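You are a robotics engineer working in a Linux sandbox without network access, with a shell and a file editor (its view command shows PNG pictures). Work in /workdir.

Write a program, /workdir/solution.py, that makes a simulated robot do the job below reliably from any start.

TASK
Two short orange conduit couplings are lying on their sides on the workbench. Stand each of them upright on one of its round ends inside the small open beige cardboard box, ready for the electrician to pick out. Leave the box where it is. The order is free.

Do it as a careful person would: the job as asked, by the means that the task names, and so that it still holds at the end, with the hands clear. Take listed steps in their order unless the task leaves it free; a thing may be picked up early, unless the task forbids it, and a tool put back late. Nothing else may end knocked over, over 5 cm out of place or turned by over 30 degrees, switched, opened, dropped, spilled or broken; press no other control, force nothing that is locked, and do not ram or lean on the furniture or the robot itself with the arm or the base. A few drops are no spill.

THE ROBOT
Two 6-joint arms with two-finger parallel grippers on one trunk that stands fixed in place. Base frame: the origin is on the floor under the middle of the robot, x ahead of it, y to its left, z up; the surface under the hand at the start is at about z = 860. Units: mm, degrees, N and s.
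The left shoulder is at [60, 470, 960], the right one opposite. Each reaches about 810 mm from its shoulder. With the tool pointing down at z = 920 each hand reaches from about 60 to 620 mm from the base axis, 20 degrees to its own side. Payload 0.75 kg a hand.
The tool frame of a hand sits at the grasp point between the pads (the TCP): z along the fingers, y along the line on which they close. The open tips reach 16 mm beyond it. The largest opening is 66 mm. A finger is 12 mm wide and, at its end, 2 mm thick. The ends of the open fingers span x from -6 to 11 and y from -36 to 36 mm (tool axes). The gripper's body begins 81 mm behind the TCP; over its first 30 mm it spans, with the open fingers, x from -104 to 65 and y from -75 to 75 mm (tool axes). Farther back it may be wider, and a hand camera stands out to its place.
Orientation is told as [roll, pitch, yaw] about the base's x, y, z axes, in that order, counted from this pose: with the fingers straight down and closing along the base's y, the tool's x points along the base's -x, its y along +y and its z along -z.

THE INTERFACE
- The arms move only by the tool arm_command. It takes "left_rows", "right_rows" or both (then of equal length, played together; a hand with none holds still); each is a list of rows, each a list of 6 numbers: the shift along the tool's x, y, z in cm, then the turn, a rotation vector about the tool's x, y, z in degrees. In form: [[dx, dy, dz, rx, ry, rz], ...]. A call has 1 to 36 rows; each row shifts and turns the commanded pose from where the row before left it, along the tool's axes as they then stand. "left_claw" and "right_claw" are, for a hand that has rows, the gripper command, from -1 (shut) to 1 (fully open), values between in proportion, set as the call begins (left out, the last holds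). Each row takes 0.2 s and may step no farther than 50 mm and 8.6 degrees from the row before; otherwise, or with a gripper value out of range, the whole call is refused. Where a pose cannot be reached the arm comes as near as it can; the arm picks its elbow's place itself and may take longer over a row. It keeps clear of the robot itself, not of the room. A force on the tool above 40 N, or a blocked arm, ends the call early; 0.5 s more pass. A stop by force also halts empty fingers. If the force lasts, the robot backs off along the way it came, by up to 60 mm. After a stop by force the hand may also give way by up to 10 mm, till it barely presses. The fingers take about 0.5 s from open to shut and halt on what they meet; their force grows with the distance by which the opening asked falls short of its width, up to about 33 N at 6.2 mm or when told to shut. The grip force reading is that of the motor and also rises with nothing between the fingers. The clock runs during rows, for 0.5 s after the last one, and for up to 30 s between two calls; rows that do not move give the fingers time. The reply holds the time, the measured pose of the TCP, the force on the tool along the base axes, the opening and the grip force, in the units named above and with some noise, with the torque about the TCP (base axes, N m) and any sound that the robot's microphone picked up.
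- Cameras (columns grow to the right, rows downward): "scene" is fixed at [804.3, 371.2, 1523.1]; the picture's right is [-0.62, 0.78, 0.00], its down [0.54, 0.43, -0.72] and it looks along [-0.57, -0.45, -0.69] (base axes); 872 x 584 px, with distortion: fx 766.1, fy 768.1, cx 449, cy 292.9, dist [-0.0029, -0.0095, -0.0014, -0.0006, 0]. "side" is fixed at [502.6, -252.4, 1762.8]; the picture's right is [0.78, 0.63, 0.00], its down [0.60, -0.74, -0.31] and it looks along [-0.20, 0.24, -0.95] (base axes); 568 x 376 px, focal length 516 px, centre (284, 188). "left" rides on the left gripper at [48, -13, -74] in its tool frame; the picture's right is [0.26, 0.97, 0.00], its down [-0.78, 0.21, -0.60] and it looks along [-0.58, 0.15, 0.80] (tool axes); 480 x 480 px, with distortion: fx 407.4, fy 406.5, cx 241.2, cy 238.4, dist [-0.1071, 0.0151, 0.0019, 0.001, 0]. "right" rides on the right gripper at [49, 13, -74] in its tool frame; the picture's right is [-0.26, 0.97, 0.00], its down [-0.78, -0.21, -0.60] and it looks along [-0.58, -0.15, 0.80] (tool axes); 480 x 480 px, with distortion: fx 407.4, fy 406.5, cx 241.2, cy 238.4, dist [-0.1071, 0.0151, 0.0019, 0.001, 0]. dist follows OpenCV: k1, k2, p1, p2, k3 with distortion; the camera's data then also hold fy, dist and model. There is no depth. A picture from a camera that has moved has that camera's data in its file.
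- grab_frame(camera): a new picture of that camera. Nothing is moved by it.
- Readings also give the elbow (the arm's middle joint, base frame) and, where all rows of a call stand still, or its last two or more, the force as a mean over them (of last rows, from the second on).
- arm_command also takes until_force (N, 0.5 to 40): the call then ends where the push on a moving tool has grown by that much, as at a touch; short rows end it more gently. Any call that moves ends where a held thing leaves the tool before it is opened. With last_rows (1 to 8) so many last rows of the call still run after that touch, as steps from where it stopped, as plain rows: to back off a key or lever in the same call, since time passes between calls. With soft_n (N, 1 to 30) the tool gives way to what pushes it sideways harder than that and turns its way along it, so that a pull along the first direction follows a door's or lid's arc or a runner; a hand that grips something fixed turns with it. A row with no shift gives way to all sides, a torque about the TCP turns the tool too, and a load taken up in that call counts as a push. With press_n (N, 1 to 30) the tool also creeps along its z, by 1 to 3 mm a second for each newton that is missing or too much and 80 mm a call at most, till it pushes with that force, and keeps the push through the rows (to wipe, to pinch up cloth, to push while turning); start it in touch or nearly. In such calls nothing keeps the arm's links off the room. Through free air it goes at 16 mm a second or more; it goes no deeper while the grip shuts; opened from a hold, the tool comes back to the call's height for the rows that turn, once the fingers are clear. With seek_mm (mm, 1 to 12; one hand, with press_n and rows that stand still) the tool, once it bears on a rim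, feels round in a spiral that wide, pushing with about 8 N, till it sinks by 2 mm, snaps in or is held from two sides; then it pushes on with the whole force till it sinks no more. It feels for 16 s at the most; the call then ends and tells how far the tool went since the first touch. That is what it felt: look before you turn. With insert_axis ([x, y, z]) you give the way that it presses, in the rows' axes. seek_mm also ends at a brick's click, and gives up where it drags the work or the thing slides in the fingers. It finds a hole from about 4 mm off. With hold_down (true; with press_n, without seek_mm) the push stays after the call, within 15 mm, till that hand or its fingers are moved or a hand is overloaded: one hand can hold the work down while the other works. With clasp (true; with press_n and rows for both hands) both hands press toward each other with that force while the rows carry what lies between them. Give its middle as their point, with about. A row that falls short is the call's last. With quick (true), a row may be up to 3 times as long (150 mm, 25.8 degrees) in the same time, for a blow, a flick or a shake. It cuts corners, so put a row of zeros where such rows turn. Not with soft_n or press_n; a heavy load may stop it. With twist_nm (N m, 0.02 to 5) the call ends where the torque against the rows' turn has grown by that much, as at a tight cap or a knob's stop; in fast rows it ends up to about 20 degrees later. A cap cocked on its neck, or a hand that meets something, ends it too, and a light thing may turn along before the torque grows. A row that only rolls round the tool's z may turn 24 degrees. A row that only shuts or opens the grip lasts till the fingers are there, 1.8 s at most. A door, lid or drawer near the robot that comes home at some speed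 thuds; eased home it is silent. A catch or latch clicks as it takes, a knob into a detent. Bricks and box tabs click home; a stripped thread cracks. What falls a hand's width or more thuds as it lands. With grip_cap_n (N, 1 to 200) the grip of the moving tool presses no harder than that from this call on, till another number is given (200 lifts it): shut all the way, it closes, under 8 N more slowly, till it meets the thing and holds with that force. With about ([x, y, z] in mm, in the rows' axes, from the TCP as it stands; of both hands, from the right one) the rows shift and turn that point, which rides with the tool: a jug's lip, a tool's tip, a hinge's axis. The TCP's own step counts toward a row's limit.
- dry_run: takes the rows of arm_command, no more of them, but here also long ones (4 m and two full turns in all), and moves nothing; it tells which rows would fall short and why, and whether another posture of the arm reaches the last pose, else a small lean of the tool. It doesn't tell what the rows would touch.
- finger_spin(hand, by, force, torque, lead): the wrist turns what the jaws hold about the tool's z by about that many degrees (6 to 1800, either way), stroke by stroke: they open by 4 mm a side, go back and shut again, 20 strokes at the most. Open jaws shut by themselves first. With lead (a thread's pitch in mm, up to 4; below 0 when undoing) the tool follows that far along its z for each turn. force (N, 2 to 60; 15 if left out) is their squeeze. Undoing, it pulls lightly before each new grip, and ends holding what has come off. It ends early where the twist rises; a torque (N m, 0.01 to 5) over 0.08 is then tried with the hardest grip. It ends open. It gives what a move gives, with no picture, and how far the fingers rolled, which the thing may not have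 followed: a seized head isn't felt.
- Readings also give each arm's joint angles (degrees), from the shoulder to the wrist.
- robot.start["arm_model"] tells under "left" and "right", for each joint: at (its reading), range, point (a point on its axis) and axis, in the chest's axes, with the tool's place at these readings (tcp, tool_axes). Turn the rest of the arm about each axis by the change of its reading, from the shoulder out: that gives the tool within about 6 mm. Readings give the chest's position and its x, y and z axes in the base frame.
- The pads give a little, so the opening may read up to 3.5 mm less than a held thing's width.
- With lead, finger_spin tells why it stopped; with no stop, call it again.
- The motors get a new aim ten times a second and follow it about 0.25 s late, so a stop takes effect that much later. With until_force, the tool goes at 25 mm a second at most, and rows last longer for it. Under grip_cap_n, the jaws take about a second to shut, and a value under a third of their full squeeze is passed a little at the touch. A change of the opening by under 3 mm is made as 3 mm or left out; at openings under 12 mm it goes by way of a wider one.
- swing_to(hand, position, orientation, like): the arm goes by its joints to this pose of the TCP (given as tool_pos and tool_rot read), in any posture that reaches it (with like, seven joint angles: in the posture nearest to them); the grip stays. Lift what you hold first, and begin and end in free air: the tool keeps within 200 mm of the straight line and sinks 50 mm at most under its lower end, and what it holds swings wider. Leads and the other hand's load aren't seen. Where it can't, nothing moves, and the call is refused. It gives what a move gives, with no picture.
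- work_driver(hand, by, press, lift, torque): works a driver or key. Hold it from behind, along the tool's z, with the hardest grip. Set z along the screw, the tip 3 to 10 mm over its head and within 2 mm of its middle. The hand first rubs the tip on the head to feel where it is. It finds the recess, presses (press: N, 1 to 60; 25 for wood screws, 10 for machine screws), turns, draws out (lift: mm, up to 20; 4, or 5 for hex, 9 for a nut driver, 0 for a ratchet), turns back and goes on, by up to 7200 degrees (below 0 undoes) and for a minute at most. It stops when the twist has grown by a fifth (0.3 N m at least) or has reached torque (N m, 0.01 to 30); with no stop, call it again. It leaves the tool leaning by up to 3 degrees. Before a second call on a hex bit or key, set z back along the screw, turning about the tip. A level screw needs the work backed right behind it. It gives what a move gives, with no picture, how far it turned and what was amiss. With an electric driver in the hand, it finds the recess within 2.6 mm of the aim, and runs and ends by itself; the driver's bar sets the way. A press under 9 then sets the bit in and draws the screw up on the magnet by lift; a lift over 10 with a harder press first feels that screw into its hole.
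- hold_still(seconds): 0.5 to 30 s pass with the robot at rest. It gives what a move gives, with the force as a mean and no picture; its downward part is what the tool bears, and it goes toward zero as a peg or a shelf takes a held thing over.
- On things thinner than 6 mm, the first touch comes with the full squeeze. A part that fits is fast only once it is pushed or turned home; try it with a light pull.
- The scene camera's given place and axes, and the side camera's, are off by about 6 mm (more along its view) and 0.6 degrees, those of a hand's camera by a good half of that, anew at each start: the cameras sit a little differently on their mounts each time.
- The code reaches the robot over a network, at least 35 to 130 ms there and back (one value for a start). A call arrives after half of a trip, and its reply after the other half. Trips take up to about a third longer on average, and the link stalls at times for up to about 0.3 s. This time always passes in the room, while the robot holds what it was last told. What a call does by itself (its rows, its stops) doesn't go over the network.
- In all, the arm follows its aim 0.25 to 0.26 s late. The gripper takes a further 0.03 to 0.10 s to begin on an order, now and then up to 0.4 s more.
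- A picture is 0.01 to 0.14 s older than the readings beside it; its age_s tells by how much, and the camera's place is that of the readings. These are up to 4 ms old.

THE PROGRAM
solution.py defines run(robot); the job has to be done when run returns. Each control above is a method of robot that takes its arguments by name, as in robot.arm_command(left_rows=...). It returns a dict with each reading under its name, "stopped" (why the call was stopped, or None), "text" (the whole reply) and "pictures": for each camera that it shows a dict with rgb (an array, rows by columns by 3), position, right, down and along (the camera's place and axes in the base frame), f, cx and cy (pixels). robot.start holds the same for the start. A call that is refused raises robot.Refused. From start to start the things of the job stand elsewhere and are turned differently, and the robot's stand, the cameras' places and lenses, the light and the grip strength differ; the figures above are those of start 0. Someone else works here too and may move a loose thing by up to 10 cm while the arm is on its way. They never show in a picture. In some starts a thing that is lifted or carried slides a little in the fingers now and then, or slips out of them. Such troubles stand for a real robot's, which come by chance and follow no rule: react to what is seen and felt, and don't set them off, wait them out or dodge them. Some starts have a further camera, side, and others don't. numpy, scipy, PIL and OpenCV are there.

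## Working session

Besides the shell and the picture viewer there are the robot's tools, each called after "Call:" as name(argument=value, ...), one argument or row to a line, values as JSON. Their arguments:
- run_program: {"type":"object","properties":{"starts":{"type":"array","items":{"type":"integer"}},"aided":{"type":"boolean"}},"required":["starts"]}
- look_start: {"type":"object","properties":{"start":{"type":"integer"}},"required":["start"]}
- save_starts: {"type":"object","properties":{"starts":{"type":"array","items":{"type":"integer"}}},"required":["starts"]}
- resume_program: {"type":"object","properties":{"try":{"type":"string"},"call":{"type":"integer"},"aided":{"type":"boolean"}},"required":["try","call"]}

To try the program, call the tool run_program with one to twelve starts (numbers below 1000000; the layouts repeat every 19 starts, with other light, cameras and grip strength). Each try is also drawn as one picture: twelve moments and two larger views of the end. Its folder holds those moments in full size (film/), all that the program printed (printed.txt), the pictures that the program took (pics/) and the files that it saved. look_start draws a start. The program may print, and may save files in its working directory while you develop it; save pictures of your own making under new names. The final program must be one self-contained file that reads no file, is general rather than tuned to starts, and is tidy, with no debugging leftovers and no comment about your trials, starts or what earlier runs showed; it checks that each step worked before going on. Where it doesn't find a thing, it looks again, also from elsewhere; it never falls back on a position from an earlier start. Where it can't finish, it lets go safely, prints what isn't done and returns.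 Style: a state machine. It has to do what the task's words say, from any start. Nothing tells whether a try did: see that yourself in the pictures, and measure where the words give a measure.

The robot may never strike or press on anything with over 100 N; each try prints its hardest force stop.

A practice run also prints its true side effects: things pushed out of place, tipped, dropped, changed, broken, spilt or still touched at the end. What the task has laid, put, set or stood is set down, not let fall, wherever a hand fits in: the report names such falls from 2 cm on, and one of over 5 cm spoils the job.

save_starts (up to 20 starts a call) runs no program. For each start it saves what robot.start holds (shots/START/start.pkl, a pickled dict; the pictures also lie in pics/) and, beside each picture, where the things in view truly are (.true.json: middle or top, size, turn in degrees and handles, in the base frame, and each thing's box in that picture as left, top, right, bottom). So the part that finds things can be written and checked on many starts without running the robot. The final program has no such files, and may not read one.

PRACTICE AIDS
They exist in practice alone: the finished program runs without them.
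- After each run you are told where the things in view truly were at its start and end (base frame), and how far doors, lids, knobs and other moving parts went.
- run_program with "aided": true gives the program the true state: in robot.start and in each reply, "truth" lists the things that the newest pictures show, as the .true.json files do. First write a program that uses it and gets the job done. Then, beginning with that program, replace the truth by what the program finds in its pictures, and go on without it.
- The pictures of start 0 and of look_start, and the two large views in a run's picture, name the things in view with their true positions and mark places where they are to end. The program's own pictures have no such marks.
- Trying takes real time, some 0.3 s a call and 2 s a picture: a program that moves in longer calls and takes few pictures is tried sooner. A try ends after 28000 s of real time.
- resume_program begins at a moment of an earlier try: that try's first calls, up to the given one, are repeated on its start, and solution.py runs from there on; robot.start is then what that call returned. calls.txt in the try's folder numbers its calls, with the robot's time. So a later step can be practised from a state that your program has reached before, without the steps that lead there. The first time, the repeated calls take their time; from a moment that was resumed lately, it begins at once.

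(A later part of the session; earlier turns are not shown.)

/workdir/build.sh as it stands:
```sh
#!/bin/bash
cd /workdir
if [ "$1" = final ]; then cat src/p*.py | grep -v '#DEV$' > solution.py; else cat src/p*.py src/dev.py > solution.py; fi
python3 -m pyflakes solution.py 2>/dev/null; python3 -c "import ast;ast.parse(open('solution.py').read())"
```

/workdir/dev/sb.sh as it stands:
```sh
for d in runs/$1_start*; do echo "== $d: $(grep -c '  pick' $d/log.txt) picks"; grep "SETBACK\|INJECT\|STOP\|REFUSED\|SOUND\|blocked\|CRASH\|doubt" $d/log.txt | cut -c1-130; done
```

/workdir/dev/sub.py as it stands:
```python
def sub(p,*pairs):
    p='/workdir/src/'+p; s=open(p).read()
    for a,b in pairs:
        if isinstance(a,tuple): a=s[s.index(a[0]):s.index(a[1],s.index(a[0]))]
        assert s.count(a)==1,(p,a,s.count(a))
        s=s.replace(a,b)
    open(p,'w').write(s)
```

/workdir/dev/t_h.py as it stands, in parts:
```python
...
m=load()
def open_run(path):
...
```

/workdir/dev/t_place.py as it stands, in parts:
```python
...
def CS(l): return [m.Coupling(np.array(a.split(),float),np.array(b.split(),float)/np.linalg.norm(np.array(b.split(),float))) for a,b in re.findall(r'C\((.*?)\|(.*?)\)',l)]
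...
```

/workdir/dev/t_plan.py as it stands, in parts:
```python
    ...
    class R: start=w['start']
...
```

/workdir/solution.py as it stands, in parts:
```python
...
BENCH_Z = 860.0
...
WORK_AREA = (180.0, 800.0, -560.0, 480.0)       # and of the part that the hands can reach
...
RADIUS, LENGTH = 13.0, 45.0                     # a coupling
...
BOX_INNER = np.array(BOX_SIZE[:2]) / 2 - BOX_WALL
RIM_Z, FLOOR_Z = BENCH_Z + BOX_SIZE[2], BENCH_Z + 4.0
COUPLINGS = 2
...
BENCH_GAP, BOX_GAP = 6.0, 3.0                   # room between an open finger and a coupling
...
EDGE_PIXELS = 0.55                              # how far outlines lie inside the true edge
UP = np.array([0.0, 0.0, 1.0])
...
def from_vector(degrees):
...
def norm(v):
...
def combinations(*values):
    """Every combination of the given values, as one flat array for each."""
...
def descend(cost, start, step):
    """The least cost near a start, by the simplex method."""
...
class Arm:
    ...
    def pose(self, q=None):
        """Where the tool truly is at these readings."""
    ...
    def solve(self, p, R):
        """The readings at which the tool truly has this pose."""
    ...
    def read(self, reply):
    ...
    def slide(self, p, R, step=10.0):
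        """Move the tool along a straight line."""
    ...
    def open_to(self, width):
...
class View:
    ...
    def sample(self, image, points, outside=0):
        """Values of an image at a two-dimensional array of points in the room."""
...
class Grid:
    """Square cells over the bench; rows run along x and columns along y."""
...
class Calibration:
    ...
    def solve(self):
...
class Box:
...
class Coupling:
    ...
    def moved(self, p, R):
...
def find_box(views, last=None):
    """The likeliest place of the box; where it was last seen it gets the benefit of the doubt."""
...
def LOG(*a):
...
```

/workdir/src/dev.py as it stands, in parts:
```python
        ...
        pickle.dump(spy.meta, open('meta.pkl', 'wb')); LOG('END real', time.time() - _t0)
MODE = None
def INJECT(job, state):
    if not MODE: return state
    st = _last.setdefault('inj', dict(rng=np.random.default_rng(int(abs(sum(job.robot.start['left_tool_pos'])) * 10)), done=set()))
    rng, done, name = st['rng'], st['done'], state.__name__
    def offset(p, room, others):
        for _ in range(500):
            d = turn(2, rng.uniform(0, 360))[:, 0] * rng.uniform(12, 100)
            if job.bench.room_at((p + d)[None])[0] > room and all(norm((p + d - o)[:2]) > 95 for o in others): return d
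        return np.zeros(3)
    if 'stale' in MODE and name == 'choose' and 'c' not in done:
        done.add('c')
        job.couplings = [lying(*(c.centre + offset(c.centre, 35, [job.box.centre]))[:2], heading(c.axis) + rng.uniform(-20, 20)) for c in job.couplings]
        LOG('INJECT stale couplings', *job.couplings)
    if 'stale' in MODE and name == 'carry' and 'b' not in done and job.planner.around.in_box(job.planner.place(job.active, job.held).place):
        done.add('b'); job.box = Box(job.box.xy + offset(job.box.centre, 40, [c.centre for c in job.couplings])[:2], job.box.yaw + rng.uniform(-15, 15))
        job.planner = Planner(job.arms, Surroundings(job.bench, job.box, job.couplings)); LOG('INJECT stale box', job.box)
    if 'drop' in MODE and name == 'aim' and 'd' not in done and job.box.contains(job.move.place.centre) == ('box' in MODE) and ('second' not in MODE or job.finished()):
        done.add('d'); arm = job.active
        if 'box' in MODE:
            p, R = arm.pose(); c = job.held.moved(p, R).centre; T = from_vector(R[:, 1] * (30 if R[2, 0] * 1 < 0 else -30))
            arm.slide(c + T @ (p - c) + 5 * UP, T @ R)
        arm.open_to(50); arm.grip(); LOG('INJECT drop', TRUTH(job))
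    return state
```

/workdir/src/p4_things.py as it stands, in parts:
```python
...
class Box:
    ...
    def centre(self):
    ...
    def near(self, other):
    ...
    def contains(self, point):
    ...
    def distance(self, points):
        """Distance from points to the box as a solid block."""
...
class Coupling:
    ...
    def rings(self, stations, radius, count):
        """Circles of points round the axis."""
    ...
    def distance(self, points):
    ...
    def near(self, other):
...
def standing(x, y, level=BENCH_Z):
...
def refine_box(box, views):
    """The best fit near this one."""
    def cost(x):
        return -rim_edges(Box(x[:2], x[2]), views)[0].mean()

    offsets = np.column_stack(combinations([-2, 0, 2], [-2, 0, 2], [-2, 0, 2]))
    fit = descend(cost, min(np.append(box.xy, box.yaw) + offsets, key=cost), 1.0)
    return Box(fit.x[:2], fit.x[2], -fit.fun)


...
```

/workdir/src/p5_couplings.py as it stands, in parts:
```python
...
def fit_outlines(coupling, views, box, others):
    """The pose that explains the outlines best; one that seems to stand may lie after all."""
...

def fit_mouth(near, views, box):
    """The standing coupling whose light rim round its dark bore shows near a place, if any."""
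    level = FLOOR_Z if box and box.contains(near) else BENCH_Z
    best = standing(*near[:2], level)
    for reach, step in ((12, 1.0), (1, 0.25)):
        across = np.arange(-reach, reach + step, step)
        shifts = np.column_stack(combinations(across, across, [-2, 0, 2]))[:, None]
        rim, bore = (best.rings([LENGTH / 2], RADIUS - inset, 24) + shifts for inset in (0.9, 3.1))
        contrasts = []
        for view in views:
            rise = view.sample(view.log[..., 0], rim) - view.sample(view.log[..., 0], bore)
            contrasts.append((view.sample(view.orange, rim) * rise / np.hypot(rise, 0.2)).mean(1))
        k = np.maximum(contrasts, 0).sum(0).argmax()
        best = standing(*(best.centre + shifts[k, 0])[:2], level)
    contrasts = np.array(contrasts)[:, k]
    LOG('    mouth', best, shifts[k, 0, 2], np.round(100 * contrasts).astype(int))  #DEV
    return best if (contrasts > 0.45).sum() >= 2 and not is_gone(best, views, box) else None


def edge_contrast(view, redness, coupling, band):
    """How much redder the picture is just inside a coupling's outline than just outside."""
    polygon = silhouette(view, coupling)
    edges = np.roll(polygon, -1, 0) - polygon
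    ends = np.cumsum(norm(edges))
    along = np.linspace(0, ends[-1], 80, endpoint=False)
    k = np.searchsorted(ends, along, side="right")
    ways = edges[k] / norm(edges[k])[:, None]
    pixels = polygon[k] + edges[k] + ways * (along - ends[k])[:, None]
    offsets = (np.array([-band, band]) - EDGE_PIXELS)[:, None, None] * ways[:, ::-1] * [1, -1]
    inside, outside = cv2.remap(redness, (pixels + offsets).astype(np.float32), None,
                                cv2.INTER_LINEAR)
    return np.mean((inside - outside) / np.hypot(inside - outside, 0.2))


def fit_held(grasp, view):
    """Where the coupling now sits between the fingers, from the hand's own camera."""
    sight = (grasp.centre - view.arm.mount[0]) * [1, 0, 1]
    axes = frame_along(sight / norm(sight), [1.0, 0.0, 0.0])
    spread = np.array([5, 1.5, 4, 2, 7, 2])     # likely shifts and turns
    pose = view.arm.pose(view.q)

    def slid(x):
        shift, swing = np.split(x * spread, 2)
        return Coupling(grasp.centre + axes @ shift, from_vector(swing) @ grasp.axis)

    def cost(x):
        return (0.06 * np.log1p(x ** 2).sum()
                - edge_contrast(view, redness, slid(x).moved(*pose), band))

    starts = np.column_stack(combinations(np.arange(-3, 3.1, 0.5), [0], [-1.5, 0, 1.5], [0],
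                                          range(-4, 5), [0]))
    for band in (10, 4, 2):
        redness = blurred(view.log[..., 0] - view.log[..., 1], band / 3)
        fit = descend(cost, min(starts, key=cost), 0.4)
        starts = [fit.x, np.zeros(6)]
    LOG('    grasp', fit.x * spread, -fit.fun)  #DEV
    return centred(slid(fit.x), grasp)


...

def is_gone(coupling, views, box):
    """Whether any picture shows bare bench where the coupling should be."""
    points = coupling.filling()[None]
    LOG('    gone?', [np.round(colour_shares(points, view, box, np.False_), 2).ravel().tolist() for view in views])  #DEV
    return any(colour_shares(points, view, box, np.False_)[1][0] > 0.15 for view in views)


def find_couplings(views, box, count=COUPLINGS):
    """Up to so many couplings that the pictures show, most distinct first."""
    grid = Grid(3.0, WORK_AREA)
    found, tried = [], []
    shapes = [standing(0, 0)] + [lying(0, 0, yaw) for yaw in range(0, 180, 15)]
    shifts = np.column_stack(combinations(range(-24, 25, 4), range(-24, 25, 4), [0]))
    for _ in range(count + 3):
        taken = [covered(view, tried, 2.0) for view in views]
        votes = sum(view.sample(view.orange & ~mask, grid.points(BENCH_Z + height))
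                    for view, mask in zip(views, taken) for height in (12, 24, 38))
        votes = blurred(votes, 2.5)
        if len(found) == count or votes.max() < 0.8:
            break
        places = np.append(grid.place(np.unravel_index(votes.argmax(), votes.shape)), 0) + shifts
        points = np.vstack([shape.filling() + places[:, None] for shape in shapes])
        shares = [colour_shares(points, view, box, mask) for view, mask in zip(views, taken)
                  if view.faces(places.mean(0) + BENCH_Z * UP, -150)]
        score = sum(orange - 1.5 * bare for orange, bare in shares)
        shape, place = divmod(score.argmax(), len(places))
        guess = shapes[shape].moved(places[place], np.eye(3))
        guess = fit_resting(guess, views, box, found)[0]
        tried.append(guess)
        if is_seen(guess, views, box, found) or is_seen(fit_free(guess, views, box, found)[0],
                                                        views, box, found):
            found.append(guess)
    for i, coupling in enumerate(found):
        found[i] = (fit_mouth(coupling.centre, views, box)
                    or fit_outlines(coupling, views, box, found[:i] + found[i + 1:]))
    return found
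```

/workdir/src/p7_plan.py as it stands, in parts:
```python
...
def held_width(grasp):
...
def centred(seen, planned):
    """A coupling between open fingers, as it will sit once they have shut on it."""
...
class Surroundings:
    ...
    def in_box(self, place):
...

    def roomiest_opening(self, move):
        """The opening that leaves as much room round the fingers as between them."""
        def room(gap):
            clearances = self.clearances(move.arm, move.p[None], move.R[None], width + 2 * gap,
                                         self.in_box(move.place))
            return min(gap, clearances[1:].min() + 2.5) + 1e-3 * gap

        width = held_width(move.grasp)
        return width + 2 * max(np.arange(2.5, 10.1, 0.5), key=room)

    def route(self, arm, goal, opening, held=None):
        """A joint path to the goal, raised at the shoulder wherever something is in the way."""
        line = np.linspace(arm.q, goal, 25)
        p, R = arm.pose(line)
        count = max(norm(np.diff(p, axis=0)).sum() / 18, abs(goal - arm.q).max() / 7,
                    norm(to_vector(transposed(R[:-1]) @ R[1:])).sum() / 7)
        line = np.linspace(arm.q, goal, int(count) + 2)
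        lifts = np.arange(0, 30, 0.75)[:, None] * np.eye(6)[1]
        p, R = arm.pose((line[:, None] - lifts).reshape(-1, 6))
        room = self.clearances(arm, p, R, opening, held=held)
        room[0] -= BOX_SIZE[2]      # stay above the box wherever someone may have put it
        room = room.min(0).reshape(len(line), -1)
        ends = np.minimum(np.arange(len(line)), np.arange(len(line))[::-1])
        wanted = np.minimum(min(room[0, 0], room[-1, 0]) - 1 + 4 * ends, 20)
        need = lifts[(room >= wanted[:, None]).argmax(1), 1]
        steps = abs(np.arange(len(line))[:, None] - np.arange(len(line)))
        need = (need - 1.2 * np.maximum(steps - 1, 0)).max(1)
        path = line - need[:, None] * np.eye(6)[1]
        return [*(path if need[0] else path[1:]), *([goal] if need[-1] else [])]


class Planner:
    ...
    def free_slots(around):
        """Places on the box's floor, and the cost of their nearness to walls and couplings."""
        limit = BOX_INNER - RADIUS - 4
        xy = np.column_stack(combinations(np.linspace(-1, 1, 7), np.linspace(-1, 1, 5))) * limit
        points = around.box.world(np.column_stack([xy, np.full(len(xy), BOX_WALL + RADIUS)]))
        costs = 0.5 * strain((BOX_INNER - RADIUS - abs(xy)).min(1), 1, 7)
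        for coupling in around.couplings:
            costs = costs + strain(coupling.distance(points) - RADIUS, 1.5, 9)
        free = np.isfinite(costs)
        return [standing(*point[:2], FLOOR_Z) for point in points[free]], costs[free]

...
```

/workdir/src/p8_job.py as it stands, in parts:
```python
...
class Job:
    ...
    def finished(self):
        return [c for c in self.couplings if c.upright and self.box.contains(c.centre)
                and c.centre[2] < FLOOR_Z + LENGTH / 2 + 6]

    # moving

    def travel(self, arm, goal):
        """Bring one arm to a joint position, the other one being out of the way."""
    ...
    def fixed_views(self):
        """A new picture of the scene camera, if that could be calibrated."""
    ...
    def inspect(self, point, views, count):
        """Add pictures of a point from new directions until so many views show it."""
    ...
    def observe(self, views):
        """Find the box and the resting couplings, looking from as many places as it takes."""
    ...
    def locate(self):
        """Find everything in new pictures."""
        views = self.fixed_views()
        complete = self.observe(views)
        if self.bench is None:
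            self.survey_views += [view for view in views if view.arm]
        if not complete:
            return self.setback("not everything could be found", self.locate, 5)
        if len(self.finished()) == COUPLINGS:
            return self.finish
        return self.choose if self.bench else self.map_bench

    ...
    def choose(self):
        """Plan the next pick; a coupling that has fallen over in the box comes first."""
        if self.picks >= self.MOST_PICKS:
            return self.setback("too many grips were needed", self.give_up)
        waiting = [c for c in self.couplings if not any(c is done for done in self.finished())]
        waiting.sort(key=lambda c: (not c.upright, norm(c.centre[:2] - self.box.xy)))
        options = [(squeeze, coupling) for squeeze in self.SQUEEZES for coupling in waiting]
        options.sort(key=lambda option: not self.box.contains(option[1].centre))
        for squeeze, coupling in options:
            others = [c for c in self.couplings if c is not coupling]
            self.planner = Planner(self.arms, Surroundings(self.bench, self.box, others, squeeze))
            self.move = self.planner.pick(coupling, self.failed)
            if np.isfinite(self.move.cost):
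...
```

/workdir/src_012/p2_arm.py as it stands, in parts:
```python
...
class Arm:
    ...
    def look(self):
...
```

```bash
cd /workdir && python3 dev/t_place2.py
```

```text
x              lateral rms 1.65 max 5.9 | in-plane mean 0.24 sd 1.43 | across sd 0.77 | z touched mean -1.63 sd 1.17 (46) free mean -0.27 sd 1.29
inplane 5.4 across 2.3 z -0.2 lean 36 tiltres 0.5 low -0.2 box True 018_start3626 [55, 57]
inplane -5.1 across 2.4 z 0.0 lean -35 tiltres 0.4 low 1.0 box True 018_start2014 [119, 121]
inplane 3.0 across -1.9 z -1.3 lean -56 tiltres -0.4 low 1.7 box False 012_start268 [120, 122]
inplane -2.9 across 0.4 z -1.8 lean -48 tiltres 2.2 low 2.0 box False 012_start619 [52, 54]
inplane -2.8 across 2.1 z 0.5 lean -32 tiltres 0.8 low 0.3 box True 012_start190 [130, 132]
inplane 2.8 across -0.2 z -3.7 lean 4 tiltres 0.0 low 5.5 box True 018_start3626 [113, 115, 125, 127]
inplane -2.7 across -0.3 z 0.2 lean -53 tiltres 1.7 low 0.0 box False 012_start346 [104, 107]
inplane 2.5 across 1.4 z -4.1 lean 44 tiltres -4.4 low 1.4 box False 012_start502 [124, 126, 128, 131]
inplane -2.3 across -0.3 z 0.6 lean -34 tiltres -0.6 low 0.1 box True 018_start3818 [136, 138]
inplane 2.3 across 0.9 z -1.2 lean -9 tiltres 0.6 low 2.4 box True 018_start3223 [104, 106]
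inplane 2.3 across -0.1 z -0.9 lean -11 tiltres -1.7 low 0.4 box True 012_start385 [132, 134]
inplane 2.1 across -0.1 z 0.4 lean -28 tiltres -5.0 low 0.0 box True 018_start2206 [162, 164]
inplane 2.1 across 0.2 z -1.9 lean -9 tiltres 1.0 low 3.5 box True 013_start639 [107, 109, 131, 133]
inplane 2.1 across 0.9 z -1.9 lean -56 tiltres -0.1 low 2.1 box False 013_start795 [196, 198]
-70 -40 26 [ 0.2  0.1 -0.4] [1.4 0.9 1.1]
-40 -15 16 [-0.6  0.4  0.2] [1.7 0.9 0.9]
-15 15 23 [ 0.9  0.  -1.2] [1.2 0.4 1.4]
15 40 9 [ 0.7  0.1 -1.8] [1.8 1.1 1.2]
40 70 24 [ 0.1 -0.  -1.6] [0.9 0.6 1.3]
```

```bash
cd /workdir && cp -r src src_018 && cp solution.py backup_018_dev.py && python3 - <<'EOF'
import sys; sys.path.insert(0,'dev')
from sub import sub
sub('p5_couplings.py',
(("def fit_mouth(", "def edge_contrast("),
'''def fit_mouth(near, reach, views, box, others):
    """The standing coupling whose light rim round its dark bore shows near a place, if any."""
    level = FLOOR_Z if box and box.contains(near) else BENCH_Z
    best = standing(*near[:2], level)
    for reach, step in ((reach, 1.0), (1, 0.25)):
        across = np.arange(-reach, reach + step, step)
        shifts = np.column_stack(combinations(across, across, [-2, 0, 2]))
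        rim, bore = (best.rings([LENGTH / 2], RADIUS - inset, 24) + shifts[:, None]
                     for inset in (0.9, 3.1))
        contrasts = []
        for view in views:
            rise = view.sample(view.log[..., 0], rim) - view.sample(view.log[..., 0], bore)
            contrasts.append((view.sample(view.orange, rim) * rise / np.hypot(rise, 0.2)).mean(1))
        free = np.all([other.distance(best.centre + shifts) > 5 for other in others], 0)
        k = (free * np.maximum(contrasts, 0).sum(0)).argmax()
        best = standing(*(best.centre + shifts[k])[:2], level)
    contrasts = np.array(contrasts)[:, k]
    LOG('    mouth', best, shifts[k, 2], np.round(100 * contrasts).astype(int))  #DEV
    return best if (contrasts > 0.45).sum() >= 2 and not is_gone(best, views, box, 0.24) else None


'''),
("""    offsets = (np.array([-band, band]) - EDGE_PIXELS)[:, None, None] * ways[:, ::-1] * [1, -1]
    inside, outside = cv2.remap(redness, (pixels + offsets).astype(np.float32), None,
                                cv2.INTER_LINEAR)
""","""    out = band * ways[:, ::-1] * [1, -1]
    inside, outside = cv2.remap(redness, np.float32([pixels - out, pixels + out]), None,
                                cv2.INTER_LINEAR)
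"""),
("""    return centred(slid(fit.x), grasp)
""","""    fit.x[2] *= 0.6     # apparent size is only a weak cue to distance
    return centred(slid(fit.x), grasp)
"""),
("def is_gone(coupling, views, box):","def is_gone(coupling, views, box, share=0.15):"),
("[1][0] > 0.15 for view in views)","[1][0] > share for view in views)"),
(("def find_couplings(", "    grid = Grid(3.0, WORK_AREA)"),
'''def find_couplings(views, box, count=COUPLINGS):
    """Up to so many couplings that the pictures show, those standing in the box first."""
    boxed = []
    while box and len(boxed) < count:
        coupling = fit_mouth(box.centre, 32, views, box, boxed)
        if not coupling or not box.contains(coupling.centre):
            break
        boxed.append(coupling)
    found = search_couplings(views, box, boxed, count)
    for i in range(len(boxed), len(found)):
        others = found[:i] + found[i + 1:]
        found[i] = (fit_mouth(found[i].centre, 12, views, box, others)
                    or fit_outlines(found[i], views, box, others))
    return found


def search_couplings(views, box, known, count):
    """The known couplings, and rough poses of others wherever the views agree on orange."""
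'''),
("    found, tried = [], []\n","    found, tried = list(known), list(known)\n"),
("""    for i, coupling in enumerate(found):
        found[i] = (fit_mouth(coupling.centre, views, box)
                    or fit_outlines(coupling, views, box, found[:i] + found[i + 1:]))
""",""))
# put search_couplings before find_couplings
p='src/p5_couplings.py'; s=open(p).read()
a=s.index('def find_couplings('); b=s.index('def search_couplings(')
s=s[:a]+s[b:].rstrip('\n')+'\n\n\n'+s[a:b]
open(p,'w').write(s)
sub('p4_things.py',
("""    offsets = np.column_stack(combinations([-2, 0, 2], [-2, 0, 2], [-2, 0, 2]))
    fit = descend(cost, min(np.append(box.xy, box.yaw) + offsets, key=cost), 1.0)
""","""    offsets = np.column_stack(combinations(range(-8, 9, 2), range(-8, 9, 2), [-3, 0, 3]))
    fit = descend(cost, min(np.append(box.xy, box.yaw) + offsets, key=cost), 1.0)
"""))
sub('p7_plan.py',
(("    def roomiest_opening(","    def route("),
'''    def roomiest_opening(self, move):
        """The opening that leaves as much room round the fingers as between them."""
        def room(gap):
            clearances = self.clearances(move.arm, move.p[None], move.R[None], width + 2 * gap, boxed)
            return min(gap, clearances[1:].min() + 2.5) + (-0.1 if boxed else 0.001) * gap

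        width, boxed = held_width(move.grasp), self.in_box(move.place)
        return width + 2 * max(np.arange(BOX_GAP, 10.1, 0.5), key=room)

'''),
("limit = BOX_INNER - RADIUS - 4","limit = BOX_INNER - RADIUS - 5"))
EOF
./build.sh; sed -n '/^def search_couplings/,$p' src/p5_couplings.py; cat dev/t_plan.py | head -50
```

```text
def search_couplings(views, box, known, count):
    """The known couplings, and rough poses of others wherever the views agree on orange."""
    grid = Grid(3.0, WORK_AREA)
    found, tried = list(known), list(known)
    shapes = [standing(0, 0)] + [lying(0, 0, yaw) for yaw in range(0, 180, 15)]
    shifts = np.column_stack(combinations(range(-24, 25, 4), range(-24, 25, 4), [0]))
    for _ in range(count + 3):
        taken = [covered(view, tried, 2.0) for view in views]
        votes = sum(view.sample(view.orange & ~mask, grid.points(BENCH_Z + height))
                    for view, mask in zip(views, taken) for height in (12, 24, 38))
        votes = blurred(votes, 2.5)
        if len(found) == count or votes.max() < 0.8:
            break
        places = np.append(grid.place(np.unravel_index(votes.argmax(), votes.shape)), 0) + shifts
        points = np.vstack([shape.filling() + places[:, None] for shape in shapes])
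        shares = [colour_shares(points, view, box, mask) for view, mask in zip(views, taken)
                  if view.faces(places.mean(0) + BENCH_Z * UP, -150)]
        score = sum(orange - 1.5 * bare for orange, bare in shares)
        shape, place = divmod(score.argmax(), len(places))
        guess = shapes[shape].moved(places[place], np.eye(3))
        guess = fit_resting(guess, views, box, found)[0]
        tried.append(guess)
        if is_seen(guess, views, box, found) or is_seen(fit_free(guess, views, box, found)[0],
                                                        views, box, found):
            found.append(guess)
    return found


def find_couplings(views, box, count=COUPLINGS):
    """Up to so many couplings that the pictures show, those standing in the box first."""
    boxed = []
    while box and len(boxed) < count:
        coupling = fit_mouth(box.centre, 32, views, box, boxed)
        if not coupling or not box.contains(coupling.centre):
            break
        boxed.append(coupling)
    found = search_couplings(views, box, boxed, count)
    for i in range(len(boxed), len(found)):
        others = found[:i] + found[i + 1:]
        found[i] = (fit_mouth(found[i].centre, 12, views, box, others)
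                    or fit_outlines(found[i], views, box, others))
    return found


import sys,re,time; sys.path.insert(0,'/workdir/dev')
from t_h import *
def world(path):
    w=pickle.load(open(path+'/world.pkl','rb'))
    class R: start=w['start']
    arms=[m.Arm(R,n) for n in ('left','right')]
    for a,e in zip(arms,w['errors']): a.errors=e
    b=m.Bench.__new__(m.Bench); vars(b).update(w['bench']); b.field=b.field.astype(float); b.grid=m.Grid(m.Bench.STEP)
    return arms,b,m.Box(*w['box']),[m.Coupling(*c) for c in w['couplings']]
def short(mv,S):
    g=mv.grasp.axis; k='B' if S.in_box(mv.place) else 'S' if mv.place.upright else 'L'
    op=S.roomiest_opening(mv); cl=S.clearances(mv.arm,mv.p[None],mv.R[None],op,S.in_box(mv.place))[:,0]
    return k+('(%d/%d)'%(cl[2],min(cl[3],9)) if k=='B' else '') , mv.arm.name[0]+('E' if abs(g[1])>.7 else str(round(np.degrees(np.arctan2(-g[0],-g[2])))))
def chain(arms,bench,box,cs):
    out=[];tot=0
    cs=sorted(cs,key=lambda c:m.norm(c.centre[:2]-box.xy))
    for i in range(len(cs)):
        P=m.Planner(arms,m.Surroundings(bench,box,cs[:i]+cs[i+1:])); s=''
        for k in range(5):
            mv=P.pick(cs[i],[])
            if k==0: tot+=mv.cost
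            if not np.isfinite(mv.cost): s+=' INF'; break
            mv.arm.q=mv.arm.solve(mv.p,mv.R); pl=P.place(mv.arm,mv.grasp); cs[i]=pl.place
            a,b=short(pl,P.around); s+=f' {b}>{a}'
            if P.around.in_box(pl.place): break
        out.append(s)
    return '%.1f'%tot+' ;'.join(out)
if __name__=='__main__':
    for path in sys.argv[2:]:
        r=[]
        for low in sys.argv[1].split(','):
            arms,b,box,cs=world(path)
            for a in arms: a.low[2]=float(low)
            r.append(chain(arms,b,box,cs).ljust(62))
        print(path[-7:],'|'.join(r),flush=True)
```

```bash
cd /workdir && ./build.sh && grep -c "search_couplings" solution.py && cat > dev/t_re.py <<'EOF'
# replay the observe steps and list those whose result differs from the logged one
import sys,re,time; sys.path.insert(0,'/workdir/dev')
from t_place import *
f=lambda c:'C(%.1f %.1f %.1f|%.2f %.2f %.2f)' % (*c.centre, *c.axis)
tot=0; T=[]
for path in sys.argv[1:]:
    arms,view,meta,w=open_run(path); last=None
    for l in open(path+'/log.txt'):
        if '  observe' not in l: continue
        n=int(re.search(r'#(\d+)',l).group(1)); k=int(l.split()[2])
        b=re.search(r'B\((.*?)\)',l)
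        if not b: continue
        b=list(map(float,b.group(1).split())); old=m.Box(np.array(b[:2]),b[2]); cs=CS(l)
        views=[view(x['n']) for x in [x for x in meta if x['n']<=n][-k:]]
        if len(cs)<2 or k>8: last=old; continue
        t=time.time(); box=m.find_box(views,last or old); new=m.find_couplings(views,box); T.append(time.time()-t); last=old; tot+=1
        same=len(new)==len(cs) and all(any(np.linalg.norm(a.centre-c.centre)<1.5 and np.linalg.norm(np.cross(a.axis,c.axis))<.06 for c in cs) for a in new)
        if not same or np.linalg.norm(box.xy-old.xy)>1.5:
            print(path[5:],n,k,'box',old.xy,box.xy.round(1),round(box.evidence,2),'\n   old',*map(f,cs),'\n   new',*map(f,new),flush=True)
print(tot,'time',np.mean(T),np.max(T))
EOF
(python3 dev/t_re.py runs/018_* > pics/re1.txt 2>&1 &  python3 dev/t_re.py runs/012_* runs/016_start913 runs/016_start999 > pics/re2.txt 2>&1; wait); cat pics/re1.txt pics/re2.txt
```

```text
2
018_start2014 135 2 box [500.5  -5.5] [496.3  -4. ] 0.82 
   old C(503.0 -21.9 894.1|0.04 -0.06 1.00) C(486.7 7.0 886.5|0.00 0.00 1.00) 
   new C(504.3 -23.5 886.5|0.00 0.00 1.00) C(486.6 7.0 886.5|0.00 0.00 1.00)
018_start3722 137 2 box [442.5 110. ] [442.4 110.1] 0.99 
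   old C(450.4 128.6 886.5|0.00 0.00 1.00) C(444.8 89.4 898.0|0.90 0.30 0.31) 
   new C(455.4 95.3 886.5|0.00 0.00 1.00) C(450.2 128.6 886.5|0.00 0.00 1.00)
57 time 0.8422077287707412 1.5842180252075195
012_start502 79 8 box [ 326.6 -160.5] [ 326.8 -160.3] 0.8 
   old C(550.9 -45.5 873.0|0.54 0.84 0.00) C(805.0 -634.0 873.0|-0.97 0.26 0.00) 
   new C(551.0 -45.6 873.0|0.54 0.84 0.00) C(304.9 -207.8 873.0|0.40 0.92 0.00)
016_start913 98 3 box [439.   16.5] [439.   16.5] 0.92 
   old C(629.8 119.9 873.0|-0.87 0.50 0.00) C(455.2 37.7 886.5|0.00 0.00 1.00) 
   new C(629.8 119.9 873.0|-0.87 0.50 0.00) C(448.1 43.5 877.0|-0.62 0.78 0.00)
016_start913 134 3 box [439.   16.8] [438.9  16.6] 0.93 
   old C(552.7 62.0 882.5|0.00 0.00 1.00) C(455.1 37.6 886.5|0.00 0.00 1.00) 
   new C(552.7 62.0 882.5|0.00 0.00 1.00) C(442.7 39.5 891.7|0.55 -0.04 0.83)
73 time 0.906050639609768 2.1361262798309326
```

```bash
cd /workdir && python3 - <<'EOF'
import sys; sys.path.insert(0,'dev')
from sub import sub
sub('p8_job.py',
("""                and c.centre[2] < FLOOR_Z + LENGTH / 2 + 6]
""","""                and c.centre[2] < FLOOR_Z + LENGTH / 2 + 6]

    def waiting(self):
        return [c for c in self.couplings if not any(c is done for done in self.finished())]
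"""),
("""        \"\"\"Find everything in new pictures.\"\"\"
        views = self.fixed_views()
        complete = self.observe(views)
""","""        \"\"\"Find everything in new pictures; what seems to lie in the box gets a closer look.\"\"\"
        views = self.fixed_views()
        complete = self.observe(views)
        if complete and any(self.box.contains(c.centre) for c in self.waiting()):
            self.inspect(self.box.centre, views, 4)
            complete = self.observe(views)
"""),
("""        waiting = [c for c in self.couplings if not any(c is done for done in self.finished())]
        waiting.sort(key=lambda c: (not c.upright, norm(c.centre[:2] - self.box.xy)))
""","""        waiting = sorted(self.waiting(),
                         key=lambda c: (not c.upright, norm(c.centre[:2] - self.box.xy)))
"""))
EOF
./build.sh; (python3 dev/t_plan.py 40 runs/018_* > pics/p1.txt 2>&1 & python3 dev/t_plan.py 40 runs/012_* > pics/p2.txt 2>&1; wait); cat pics/p1.txt pics/p2.txt
```

```text
art2014 8.5 l46>B(0/9) ; r-36>S l31>B(0/6)                            
art2110 5.9 r-41>B(0/9) ; l-46>S l20>B(2/7)                           
art2206 7.1 lE>L l-36>B(0/9) ; r56>S l26>B(1/9)                       
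art2321 6.4 l-36>B(1/9) ; r-41>S l31>B(1/7)                           
art2417 5.6 r-51>S l20>B(2/9) ; l51>S l12>B(2/9)                      
art3223 5.7 l-51>S l12>B(2/9) ; l-36>S l12>B(2/9)                     
art3319 5.5 l-51>S l0>B(3/9) ; l-46>S l0>B(3/9)                       
art3415 5.5 r-36>B(1/9) ; l51>S r12>B(2/9)                            
art3530 5.0 l-36>B(1/9) ; l-46>S l12>B(2/9)                           
art3626 5.6 l-46>S l12>B(2/9) ; l56>S l12>B(2/9)                      
art3722 5.0 l-36>B(1/9) ; l-46>S l-12>B(2/7)                          
art3818 6.5 l-36>B(1/9) ; l-46>S l31>B(1/7)                           
tart190 7.9 l46>B(0/9) ; r56>S l31>B(0/6)                             
tart229 6.0 r-46>S r36>B(0/9) ; l-46>S l26>B(1/6)                     
tart268 7.5 lE>L l-41>B(0/9) ; r56>S l20>B(2/9)                       
tart307 6.5 l-36>B(1/9) ; r-41>S l31>B(1/7)                           
tart346 5.6 r-51>S l20>B(2/9) ; l51>S l12>B(2/9)                      
tart385 6.1 r90>L l-36>B(1/9) ; l-46>S l12>B(2/7)                     
tart424 6.5 l-36>B(1/9) ; lE>L r-46>S l12>B(2/7)                      
tart463 4.9 l-36>B(1/9) ; l56>S l0>B(3/9)                             
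tart502 7.9 rE>L l-46>S r0>B(3/9) ; lE>L l-46>S r0>B(3/9)             
tart541 4.8 l-46>S l0>B(3/9) ; l-46>S l0>B(3/9)                       
tart580 5.2 r-36>B(1/9) ; l56>S r12>B(2/9)                            
tart619 8.7 l-41>S r41>B(1/9) ; r56>S r31>B(0/6)                      
```

```bash
cd /workdir && python3 - <<'EOF'
p='src/dev.py'; s=open(p).read()
old=s[s.index("            p, R = arm.pose(); c = job.held"):s.index("        arm.open_to(50)")]
new='''            p, R = arm.pose(); c = job.held.moved(p, R).centre
            T = max((from_vector(R[:, 1] * a) for a in (30, -30)), key=lambda T: arm.solve(c + T @ (p - c), T @ R)[2] + 300 * min(arm.solve(c + T @ (p - c), T @ R)[4] - 15, 0))
            arm.slide(c + T @ (p - c) + 5 * UP, T @ R)
'''
s=s.replace(old,new).replace("MODE = None","MODE = 'stale'"); open(p,'w').write(s)
EOF
./build.sh; grep -n "^MODE" solution.py
```

```text
1732:MODE = 'stale'
```

Call:
run_program(
  starts=[678,795,4001,4040,4085],
  aided=true,
)

```text
start 678: the program ran to its end; ended at 381 s after 210 calls; force stops 0; side effects: none; picture: runs/019_start678/film.png
truly, at the start (base frame, mm): conduit coupling middle [485.0, 73.0, 873.0], turned -177.0 degrees; small open box middle [363.0, 135.0, 885.0], turned -90.0 degrees; conduit coupling middle [505.0, 230.0, 873.0], turned -133.0 degrees; battery charger plug middle [375.0, -538.0, 1020.0], turned -180.0 degrees; battery charger cord middle [398.0, -492.0, 894.0]; battery charger middle [450.0, -340.0, 889.0], turned -180.0 degrees
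truly, at the end (base frame, mm): conduit coupling middle [363.0, 155.0, 886.0], turned 148.0 degrees; small open box middle [363.0, 134.0, 885.0], turned -90.0 degrees; conduit coupling middle [363.0, 119.0, 886.0], turned -35.0 degrees; battery charger plug middle [375.0, -538.0, 1020.0], turned -180.0 degrees; battery charger cord middle [398.0, -492.0, 894.0]; battery charger middle [450.0, -340.0, 889.0], turned -180.0 degrees; battery pack middle [574.0, -235.0, 891.0], turned 0.0 degrees
truly, parts that move: cordless drill direction switch turns from 0 (shut) to 40 (open) degrees: 0 at the start, 0 to 0 on the way, 0 at the end; cordless drill trigger slides from 0 (shut) to 7 (open) mm: -0 at the start, -0 to -0 on the way, -0 at the end; cordless drill chuck turns from 0 (shut) to 360 (open) degrees: 0 at the start, 0 to 0 on the way, 0 at the end; pack one charge check button slides from 0 (shut) to 4 (open) mm: -0 at the start, -0 to -0 on the way, -0 at the end; brad nailer trigger slides from 0 (shut) to 7 (open) mm: -0 at the start, -0 to -0 on the way, -0 at the end; nailer safety nose slides from 0 (shut) to 6 (open) mm: -0 at the start, -0 to -0 on the way, -0 at the end; pack three charge check button slides from 0 (shut) to 4 (open) mm: -0 at the start, -0 to -0 on the way, -0 at the end; impact driver direction switch turns from 0 (shut) to 40 (open) degrees: 0 at the start, 0 to 0 on the way, 0 at the end
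Both couplings stand upright in the box.

start 795: the program ran to its end; ended at 402 s after 243 calls; force stops 0; side effects: none; picture: runs/019_start795/film.png
truly, at the start (base frame, mm): conduit coupling middle [329.0, -82.0, 873.0], turned -25.0 degrees; small open box middle [433.0, 87.0, 885.0], turned 130.0 degrees; conduit coupling middle [566.0, -19.0, 873.0], turned 164.0 degrees; cordless drill direction switch middle [520.0, -125.0, 896.0], turned to 0.0 degrees (shut 0.0, open 40.0); cordless drill middle [527.0, -224.0, 891.0], turned 0.0 degrees; cordless drill trigger middle [558.0, -220.0, 891.0], slid to -0.0 (shut 0.0, open 7.0); battery pack middle [524.0, -335.0, 891.0], turned 0.0 degrees; cordless drill chuck middle [615.0, -170.0, 891.0], turned to 0.0 degrees (shut 0.0, open 360.0); battery charger middle [400.0, -440.0, 889.0], turned -180.0 degrees
truly, at the end (base frame, mm): conduit coupling middle [421.0, 101.0, 886.0], turned 133.0 degrees; small open box middle [434.0, 85.0, 885.0], turned 130.0 degrees; conduit coupling middle [445.0, 73.0, 886.0], turned -1.0 degrees; battery charger middle [400.0, -440.0, 889.0], turned -180.0 degrees; battery charger cord middle [348.0, -592.0, 894.0]; battery pack middle [524.0, -335.0, 891.0], turned 0.0 degrees; cordless drill middle [527.0, -224.0, 891.0], turned 0.0 degrees; cordless drill trigger middle [558.0, -220.0, 891.0], slid to -0.0 (shut 0.0, open 7.0); cordless drill direction switch middle [520.0, -125.0, 896.0], turned to 0.0 degrees (shut 0.0, open 40.0); brad nailer middle [650.0, -469.0, 891.0], turned 0.0 degrees
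truly, parts that move: cordless drill direction switch turns from 0 (shut) to 40 (open) degrees: 0 at the start, 0 to 0 on the way, 0 at the end; cordless drill trigger slides from 0 (shut) to 7 (open) mm: -0 at the start, -0 to -0 on the way, -0 at the end; cordless drill chuck turns from 0 (shut) to 360 (open) degrees: 0 at the start, 0 to 0 on the way, 0 at the end; impact driver direction switch turns from 0 (shut) to 40 (open) degrees: 0 at the start, 0 to 0 on the way, 0 at the end; impact driver trigger slides from 0 (shut) to 7 (open) mm: -0 at the start, -0 to -0 on the way, -0 at the end; brad nailer trigger slides from 0 (shut) to 7 (open) mm: -0 at the start, -0 to -0 on the way, -0 at the end; nailer safety nose slides from 0 (shut) to 6 (open) mm: -0 at the start, -0 to -0 on the way, -0 at the end; impact driver chuck turns from 0 (shut) to 360 (open) degrees: 0 at the start, 0 to 0 on the way, 0 at the end
Both couplings stand upright in the box.

start 4001: the program ran to its end; ended at 481 s after 297 calls; force stops 0; side effects: none; picture: runs/019_start4001/film.png
truly, at the start (base frame, mm): conduit coupling middle [395.0, -196.0, 873.0], turned 30.0 degrees; small open box middle [531.0, 1.0, 885.0], turned -58.0 degrees; conduit coupling middle [485.0, 155.0, 873.0], turned 54.0 degrees; cordless drill middle [577.0, -174.0, 891.0], turned 0.0 degrees; battery charger middle [450.0, -390.0, 889.0], turned -180.0 degrees; cordless drill direction switch middle [570.0, -75.0, 896.0], turned to 0.0 degrees (shut 0.0, open 40.0); battery pack middle [574.0, -285.0, 891.0], turned 0.0 degrees; cordless drill trigger middle [608.0, -170.0, 891.0], slid to -0.0 (shut 0.0, open 7.0); pack one charge check button middle [629.0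, -286.0, 879.0], slid to -0.0 (shut 0.0, open 4.0); cordless drill chuck middle [665.0, -120.0, 891.0], turned to 0.0 degrees (shut 0.0, open 360.0); battery charger plug middle [375.0, -588.0, 1020.0], turned -180.0 degrees; battery charger cord middle [398.0, -542.0, 894.0]
truly, at the end (base frame, mm): conduit coupling middle [541.0, -16.0, 886.0], turned -81.0 degrees; small open box middle [530.0, 1.0, 885.0], turned -58.0 degrees; conduit coupling middle [520.0, 18.0, 886.0], turned -45.0 degrees; battery charger plug middle [375.0, -588.0, 1020.0], turned -180.0 degrees; battery charger cord middle [398.0, -542.0, 894.0]; battery charger middle [450.0, -390.0, 889.0], turned -180.0 degrees; battery pack middle [574.0, -285.0, 891.0], turned 0.0 degrees
truly, parts that move: cordless drill direction switch turns from 0 (shut) to 40 (open) degrees: 0 at the start, 0 to 0 on the way, 0 at the end; cordless drill trigger slides from 0 (shut) to 7 (open) mm: -0 at the start, -0 to -0 on the way, -0 at the end; pack one charge check button slides from 0 (shut) to 4 (open) mm: -0 at the start, -0 to -0 on the way, -0 at the end; cordless drill chuck turns from 0 (shut) to 360 (open) degrees: 0 at the start, 0 to 0 on the way, 0 at the end; brad nailer trigger slides from 0 (shut) to 7 (open) mm: -0 at the start, -0 to -0 on the way, -0 at the end; nailer safety nose slides from 0 (shut) to 6 (open) mm: -0 at the start, -0 to -0 on the way, -0 at the end; impact driver direction switch turns from 0 (shut) to 40 (open) degrees: 0 at the start, 0 to 0 on the way, 0 at the end
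Both couplings stand upright in the box.

start 4040: the program ran to its end; ended at 321 s after 182 calls; force stops 0; side effects: none; picture: runs/019_start4040/film.png
truly, at the start (base frame, mm): conduit coupling middle [602.0, 52.0, 873.0], turned 98.0 degrees; small open box middle [429.0, 198.0, 885.0], turned 115.0 degrees; conduit coupling middle [591.0, 237.0, 873.0], turned 158.0 degrees; battery charger plug middle [425.0, -538.0, 1020.0], turned -180.0 degrees; battery charger cord middle [448.0, -492.0, 894.0]; battery charger middle [500.0, -340.0, 889.0], turned -180.0 degrees
truly, at the end (base frame, mm): conduit coupling middle [442.0, 179.0, 886.0], turned 157.0 degrees; small open box middle [430.0, 198.0, 885.0], turned 116.0 degrees; conduit coupling middle [425.0, 211.0, 886.0], turned -159.0 degrees; battery charger plug middle [425.0, -538.0, 1020.0], turned -180.0 degrees; battery charger cord middle [448.0, -492.0, 894.0]; battery charger middle [500.0, -340.0, 889.0], turned -180.0 degrees
truly, parts that move: cordless drill direction switch turns from 0 (shut) to 40 (open) degrees: 0 at the start, 0 to 0 on the way, 0 at the end; cordless drill chuck turns from 0 (shut) to 360 (open) degrees: 0 at the start, 0 to 0 on the way, 0 at the end; cordless drill trigger slides from 0 (shut) to 7 (open) mm: -0 at the start, -0 to -0 on the way, -0 at the end; pack one charge check button slides from 0 (shut) to 4 (open) mm: -0 at the start, -0 to -0 on the way, -0 at the end; brad nailer trigger slides from 0 (shut) to 7 (open) mm: -0 at the start, -0 to -0 on the way, -0 at the end; nailer safety nose slides from 0 (shut) to 6 (open) mm: -0 at the start, -0 to -0 on the way, -0 at the end; impact driver direction switch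 turns from 0 (shut) to 40 (open) degrees: 0 at the start, 0 to 0 on the way, 0 at the end; impact driver trigger slides from 0 (shut) to 7 (open) mm: -0 at the start, -0 to -0 on the way, -0 at the end
Both couplings stand upright in the box.

start 4085: the program ran to its end; ended at 422 s after 237 calls; force stops 0; side effects: none; picture: runs/019_start4085/film.png
truly, at the start (base frame, mm): conduit coupling middle [423.0, -236.0, 873.0], turned -9.0 degrees; small open box middle [502.0, -5.0, 885.0], turned -106.0 degrees; conduit coupling middle [469.0, 181.0, 873.0], turned 95.0 degrees; cordless drill direction switch middle [520.0, -75.0, 896.0], turned to 0.0 degrees (shut 0.0, open 40.0); cordless drill middle [527.0, -174.0, 891.0], turned 0.0 degrees; cordless drill trigger middle [558.0, -170.0, 891.0], slid to -0.0 (shut 0.0, open 7.0); battery pack middle [524.0, -285.0, 891.0], turned 0.0 degrees; battery charger middle [400.0, -390.0, 889.0], turned -180.0 degrees; cordless drill chuck middle [615.0, -120.0, 891.0], turned to 0.0 degrees (shut 0.0, open 360.0); pack one charge check button middle [579.0, -286.0, 879.0], slid to -0.0 (shut 0.0, open 4.0)
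truly, at the end (base frame, mm): conduit coupling middle [491.0, 5.0, 886.0], turned -12.0 degrees; small open box middle [502.0, -5.0, 885.0], turned -106.0 degrees; conduit coupling middle [514.0, -24.0, 886.0], turned -91.0 degrees; battery charger plug middle [325.0, -588.0, 1020.0], turned -180.0 degrees; battery charger cord middle [348.0, -542.0, 894.0]; battery charger middle [400.0, -390.0, 889.0], turned -180.0 degrees; battery pack middle [524.0, -285.0, 891.0], turned 0.0 degrees; pack one charge check button middle [579.0, -286.0, 879.0], slid to -0.0 (shut 0.0, open 4.0); cordless drill middle [527.0, -174.0, 891.0], turned 0.0 degrees; battery pack middle [624.0, -515.0, 891.0], turned 0.0 degrees; brad nailer middle [650.0, -419.0, 891.0], turned 0.0 degrees; cordless drill trigger middle [558.0, -170.0, 891.0], slid to -0.0 (shut 0.0, open 7.0)
truly, parts that move: cordless drill direction switch turns from 0 (shut) to 40 (open) degrees: 0 at the start, 0 to 0 on the way, 0 at the end; cordless drill trigger slides from 0 (shut) to 7 (open) mm: -0 at the start, -0 to -0 on the way, -0 at the end; cordless drill chuck turns from 0 (shut) to 360 (open) degrees: 0 at the start, 0 to 0 on the way, 0 at the end; pack one charge check button slides from 0 (shut) to 4 (open) mm: -0 at the start, -0 to -0 on the way, -0 at the end; impact driver direction switch turns from 0 (shut) to 40 (open) degrees: 0 at the start, 0 to 0 on the way, 0 at the end; brad nailer trigger slides from 0 (shut) to 7 (open) mm: -0 at the start, -0 to -0 on the way, -0 at the end; nailer safety nose slides from 0 (shut) to 6 (open) mm: -0 at the start, -0 to -0 on the way, -0 at the end; glue stick slides from 0 (shut) to 50 (open) mm: 0 at the start, 0 to 0 on the way, 0 at the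 end
Both couplings stand upright in the box.
```

```bash
cd /workdir && bash dev/sb.sh 019; for d in runs/019_*; do grep "END real" $d/log.txt; done
```

```text
== runs/019_start4001: 8 picks
[93#47] INJECT stale couplings C(537.7 102.6 873.0|0.38 0.92 0.00) C(399.8 -166.0 873.0|0.66 0.75 0.00)
[111#51] SETBACK things were moved
[154#75] SETBACK a coupling slid in the fingers
[256#134] INJECT stale box B(445.5 -44.7 114.1)
[277#150] SETBACK things were moved
== runs/019_start4040: 4 picks
[105#54] INJECT stale couplings C(623.8 180.5 873.0|-0.98 0.20 0.00) C(586.4 90.0 873.0|-0.04 1.00 0.00)
[120#57] SETBACK things were moved
[210#113] INJECT stale box B(497.2 146.8 128.4)
[233#127] SETBACK things were moved
== runs/019_start4085: 6 picks
[95#45] INJECT stale couplings C(370.9 154.4 873.0|0.08 1.00 0.00) C(437.6 -240.8 873.0|-1.00 0.08 0.00)
[112#49] SETBACK things were moved
[149#71] INJECT stale box B(520.3 -1.5 77.8)
[173#85] SETBACK things were moved
== runs/019_start678: 5 picks
[91#43] INJECT stale couplings C(547.1 98.1 873.0|1.00 -0.04 0.00) C(580.2 186.6 873.0|0.61 0.79 0.00)
[104#46] SETBACK things were moved
[194#99] INJECT stale box B(460.3 97.3 88.6)
[230#121] SETBACK things were moved
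== runs/019_start795: 5 picks
[86#45] INJECT stale couplings C(511.5 -16.6 873.0|-0.96 0.27 0.00) C(410.4 -46.5 873.0|-0.95 0.31 0.00)
[98#48] SETBACK things were moved
[201#112] INJECT stale box B(529.3 97.9 134.4)
[227#126] SETBACK things were moved
[481#297] END real 741.33
[321#182] END real 489.01
[422#237] END real 642.94
[381#210] END real 591.32
[402#243] END real 619.86
```

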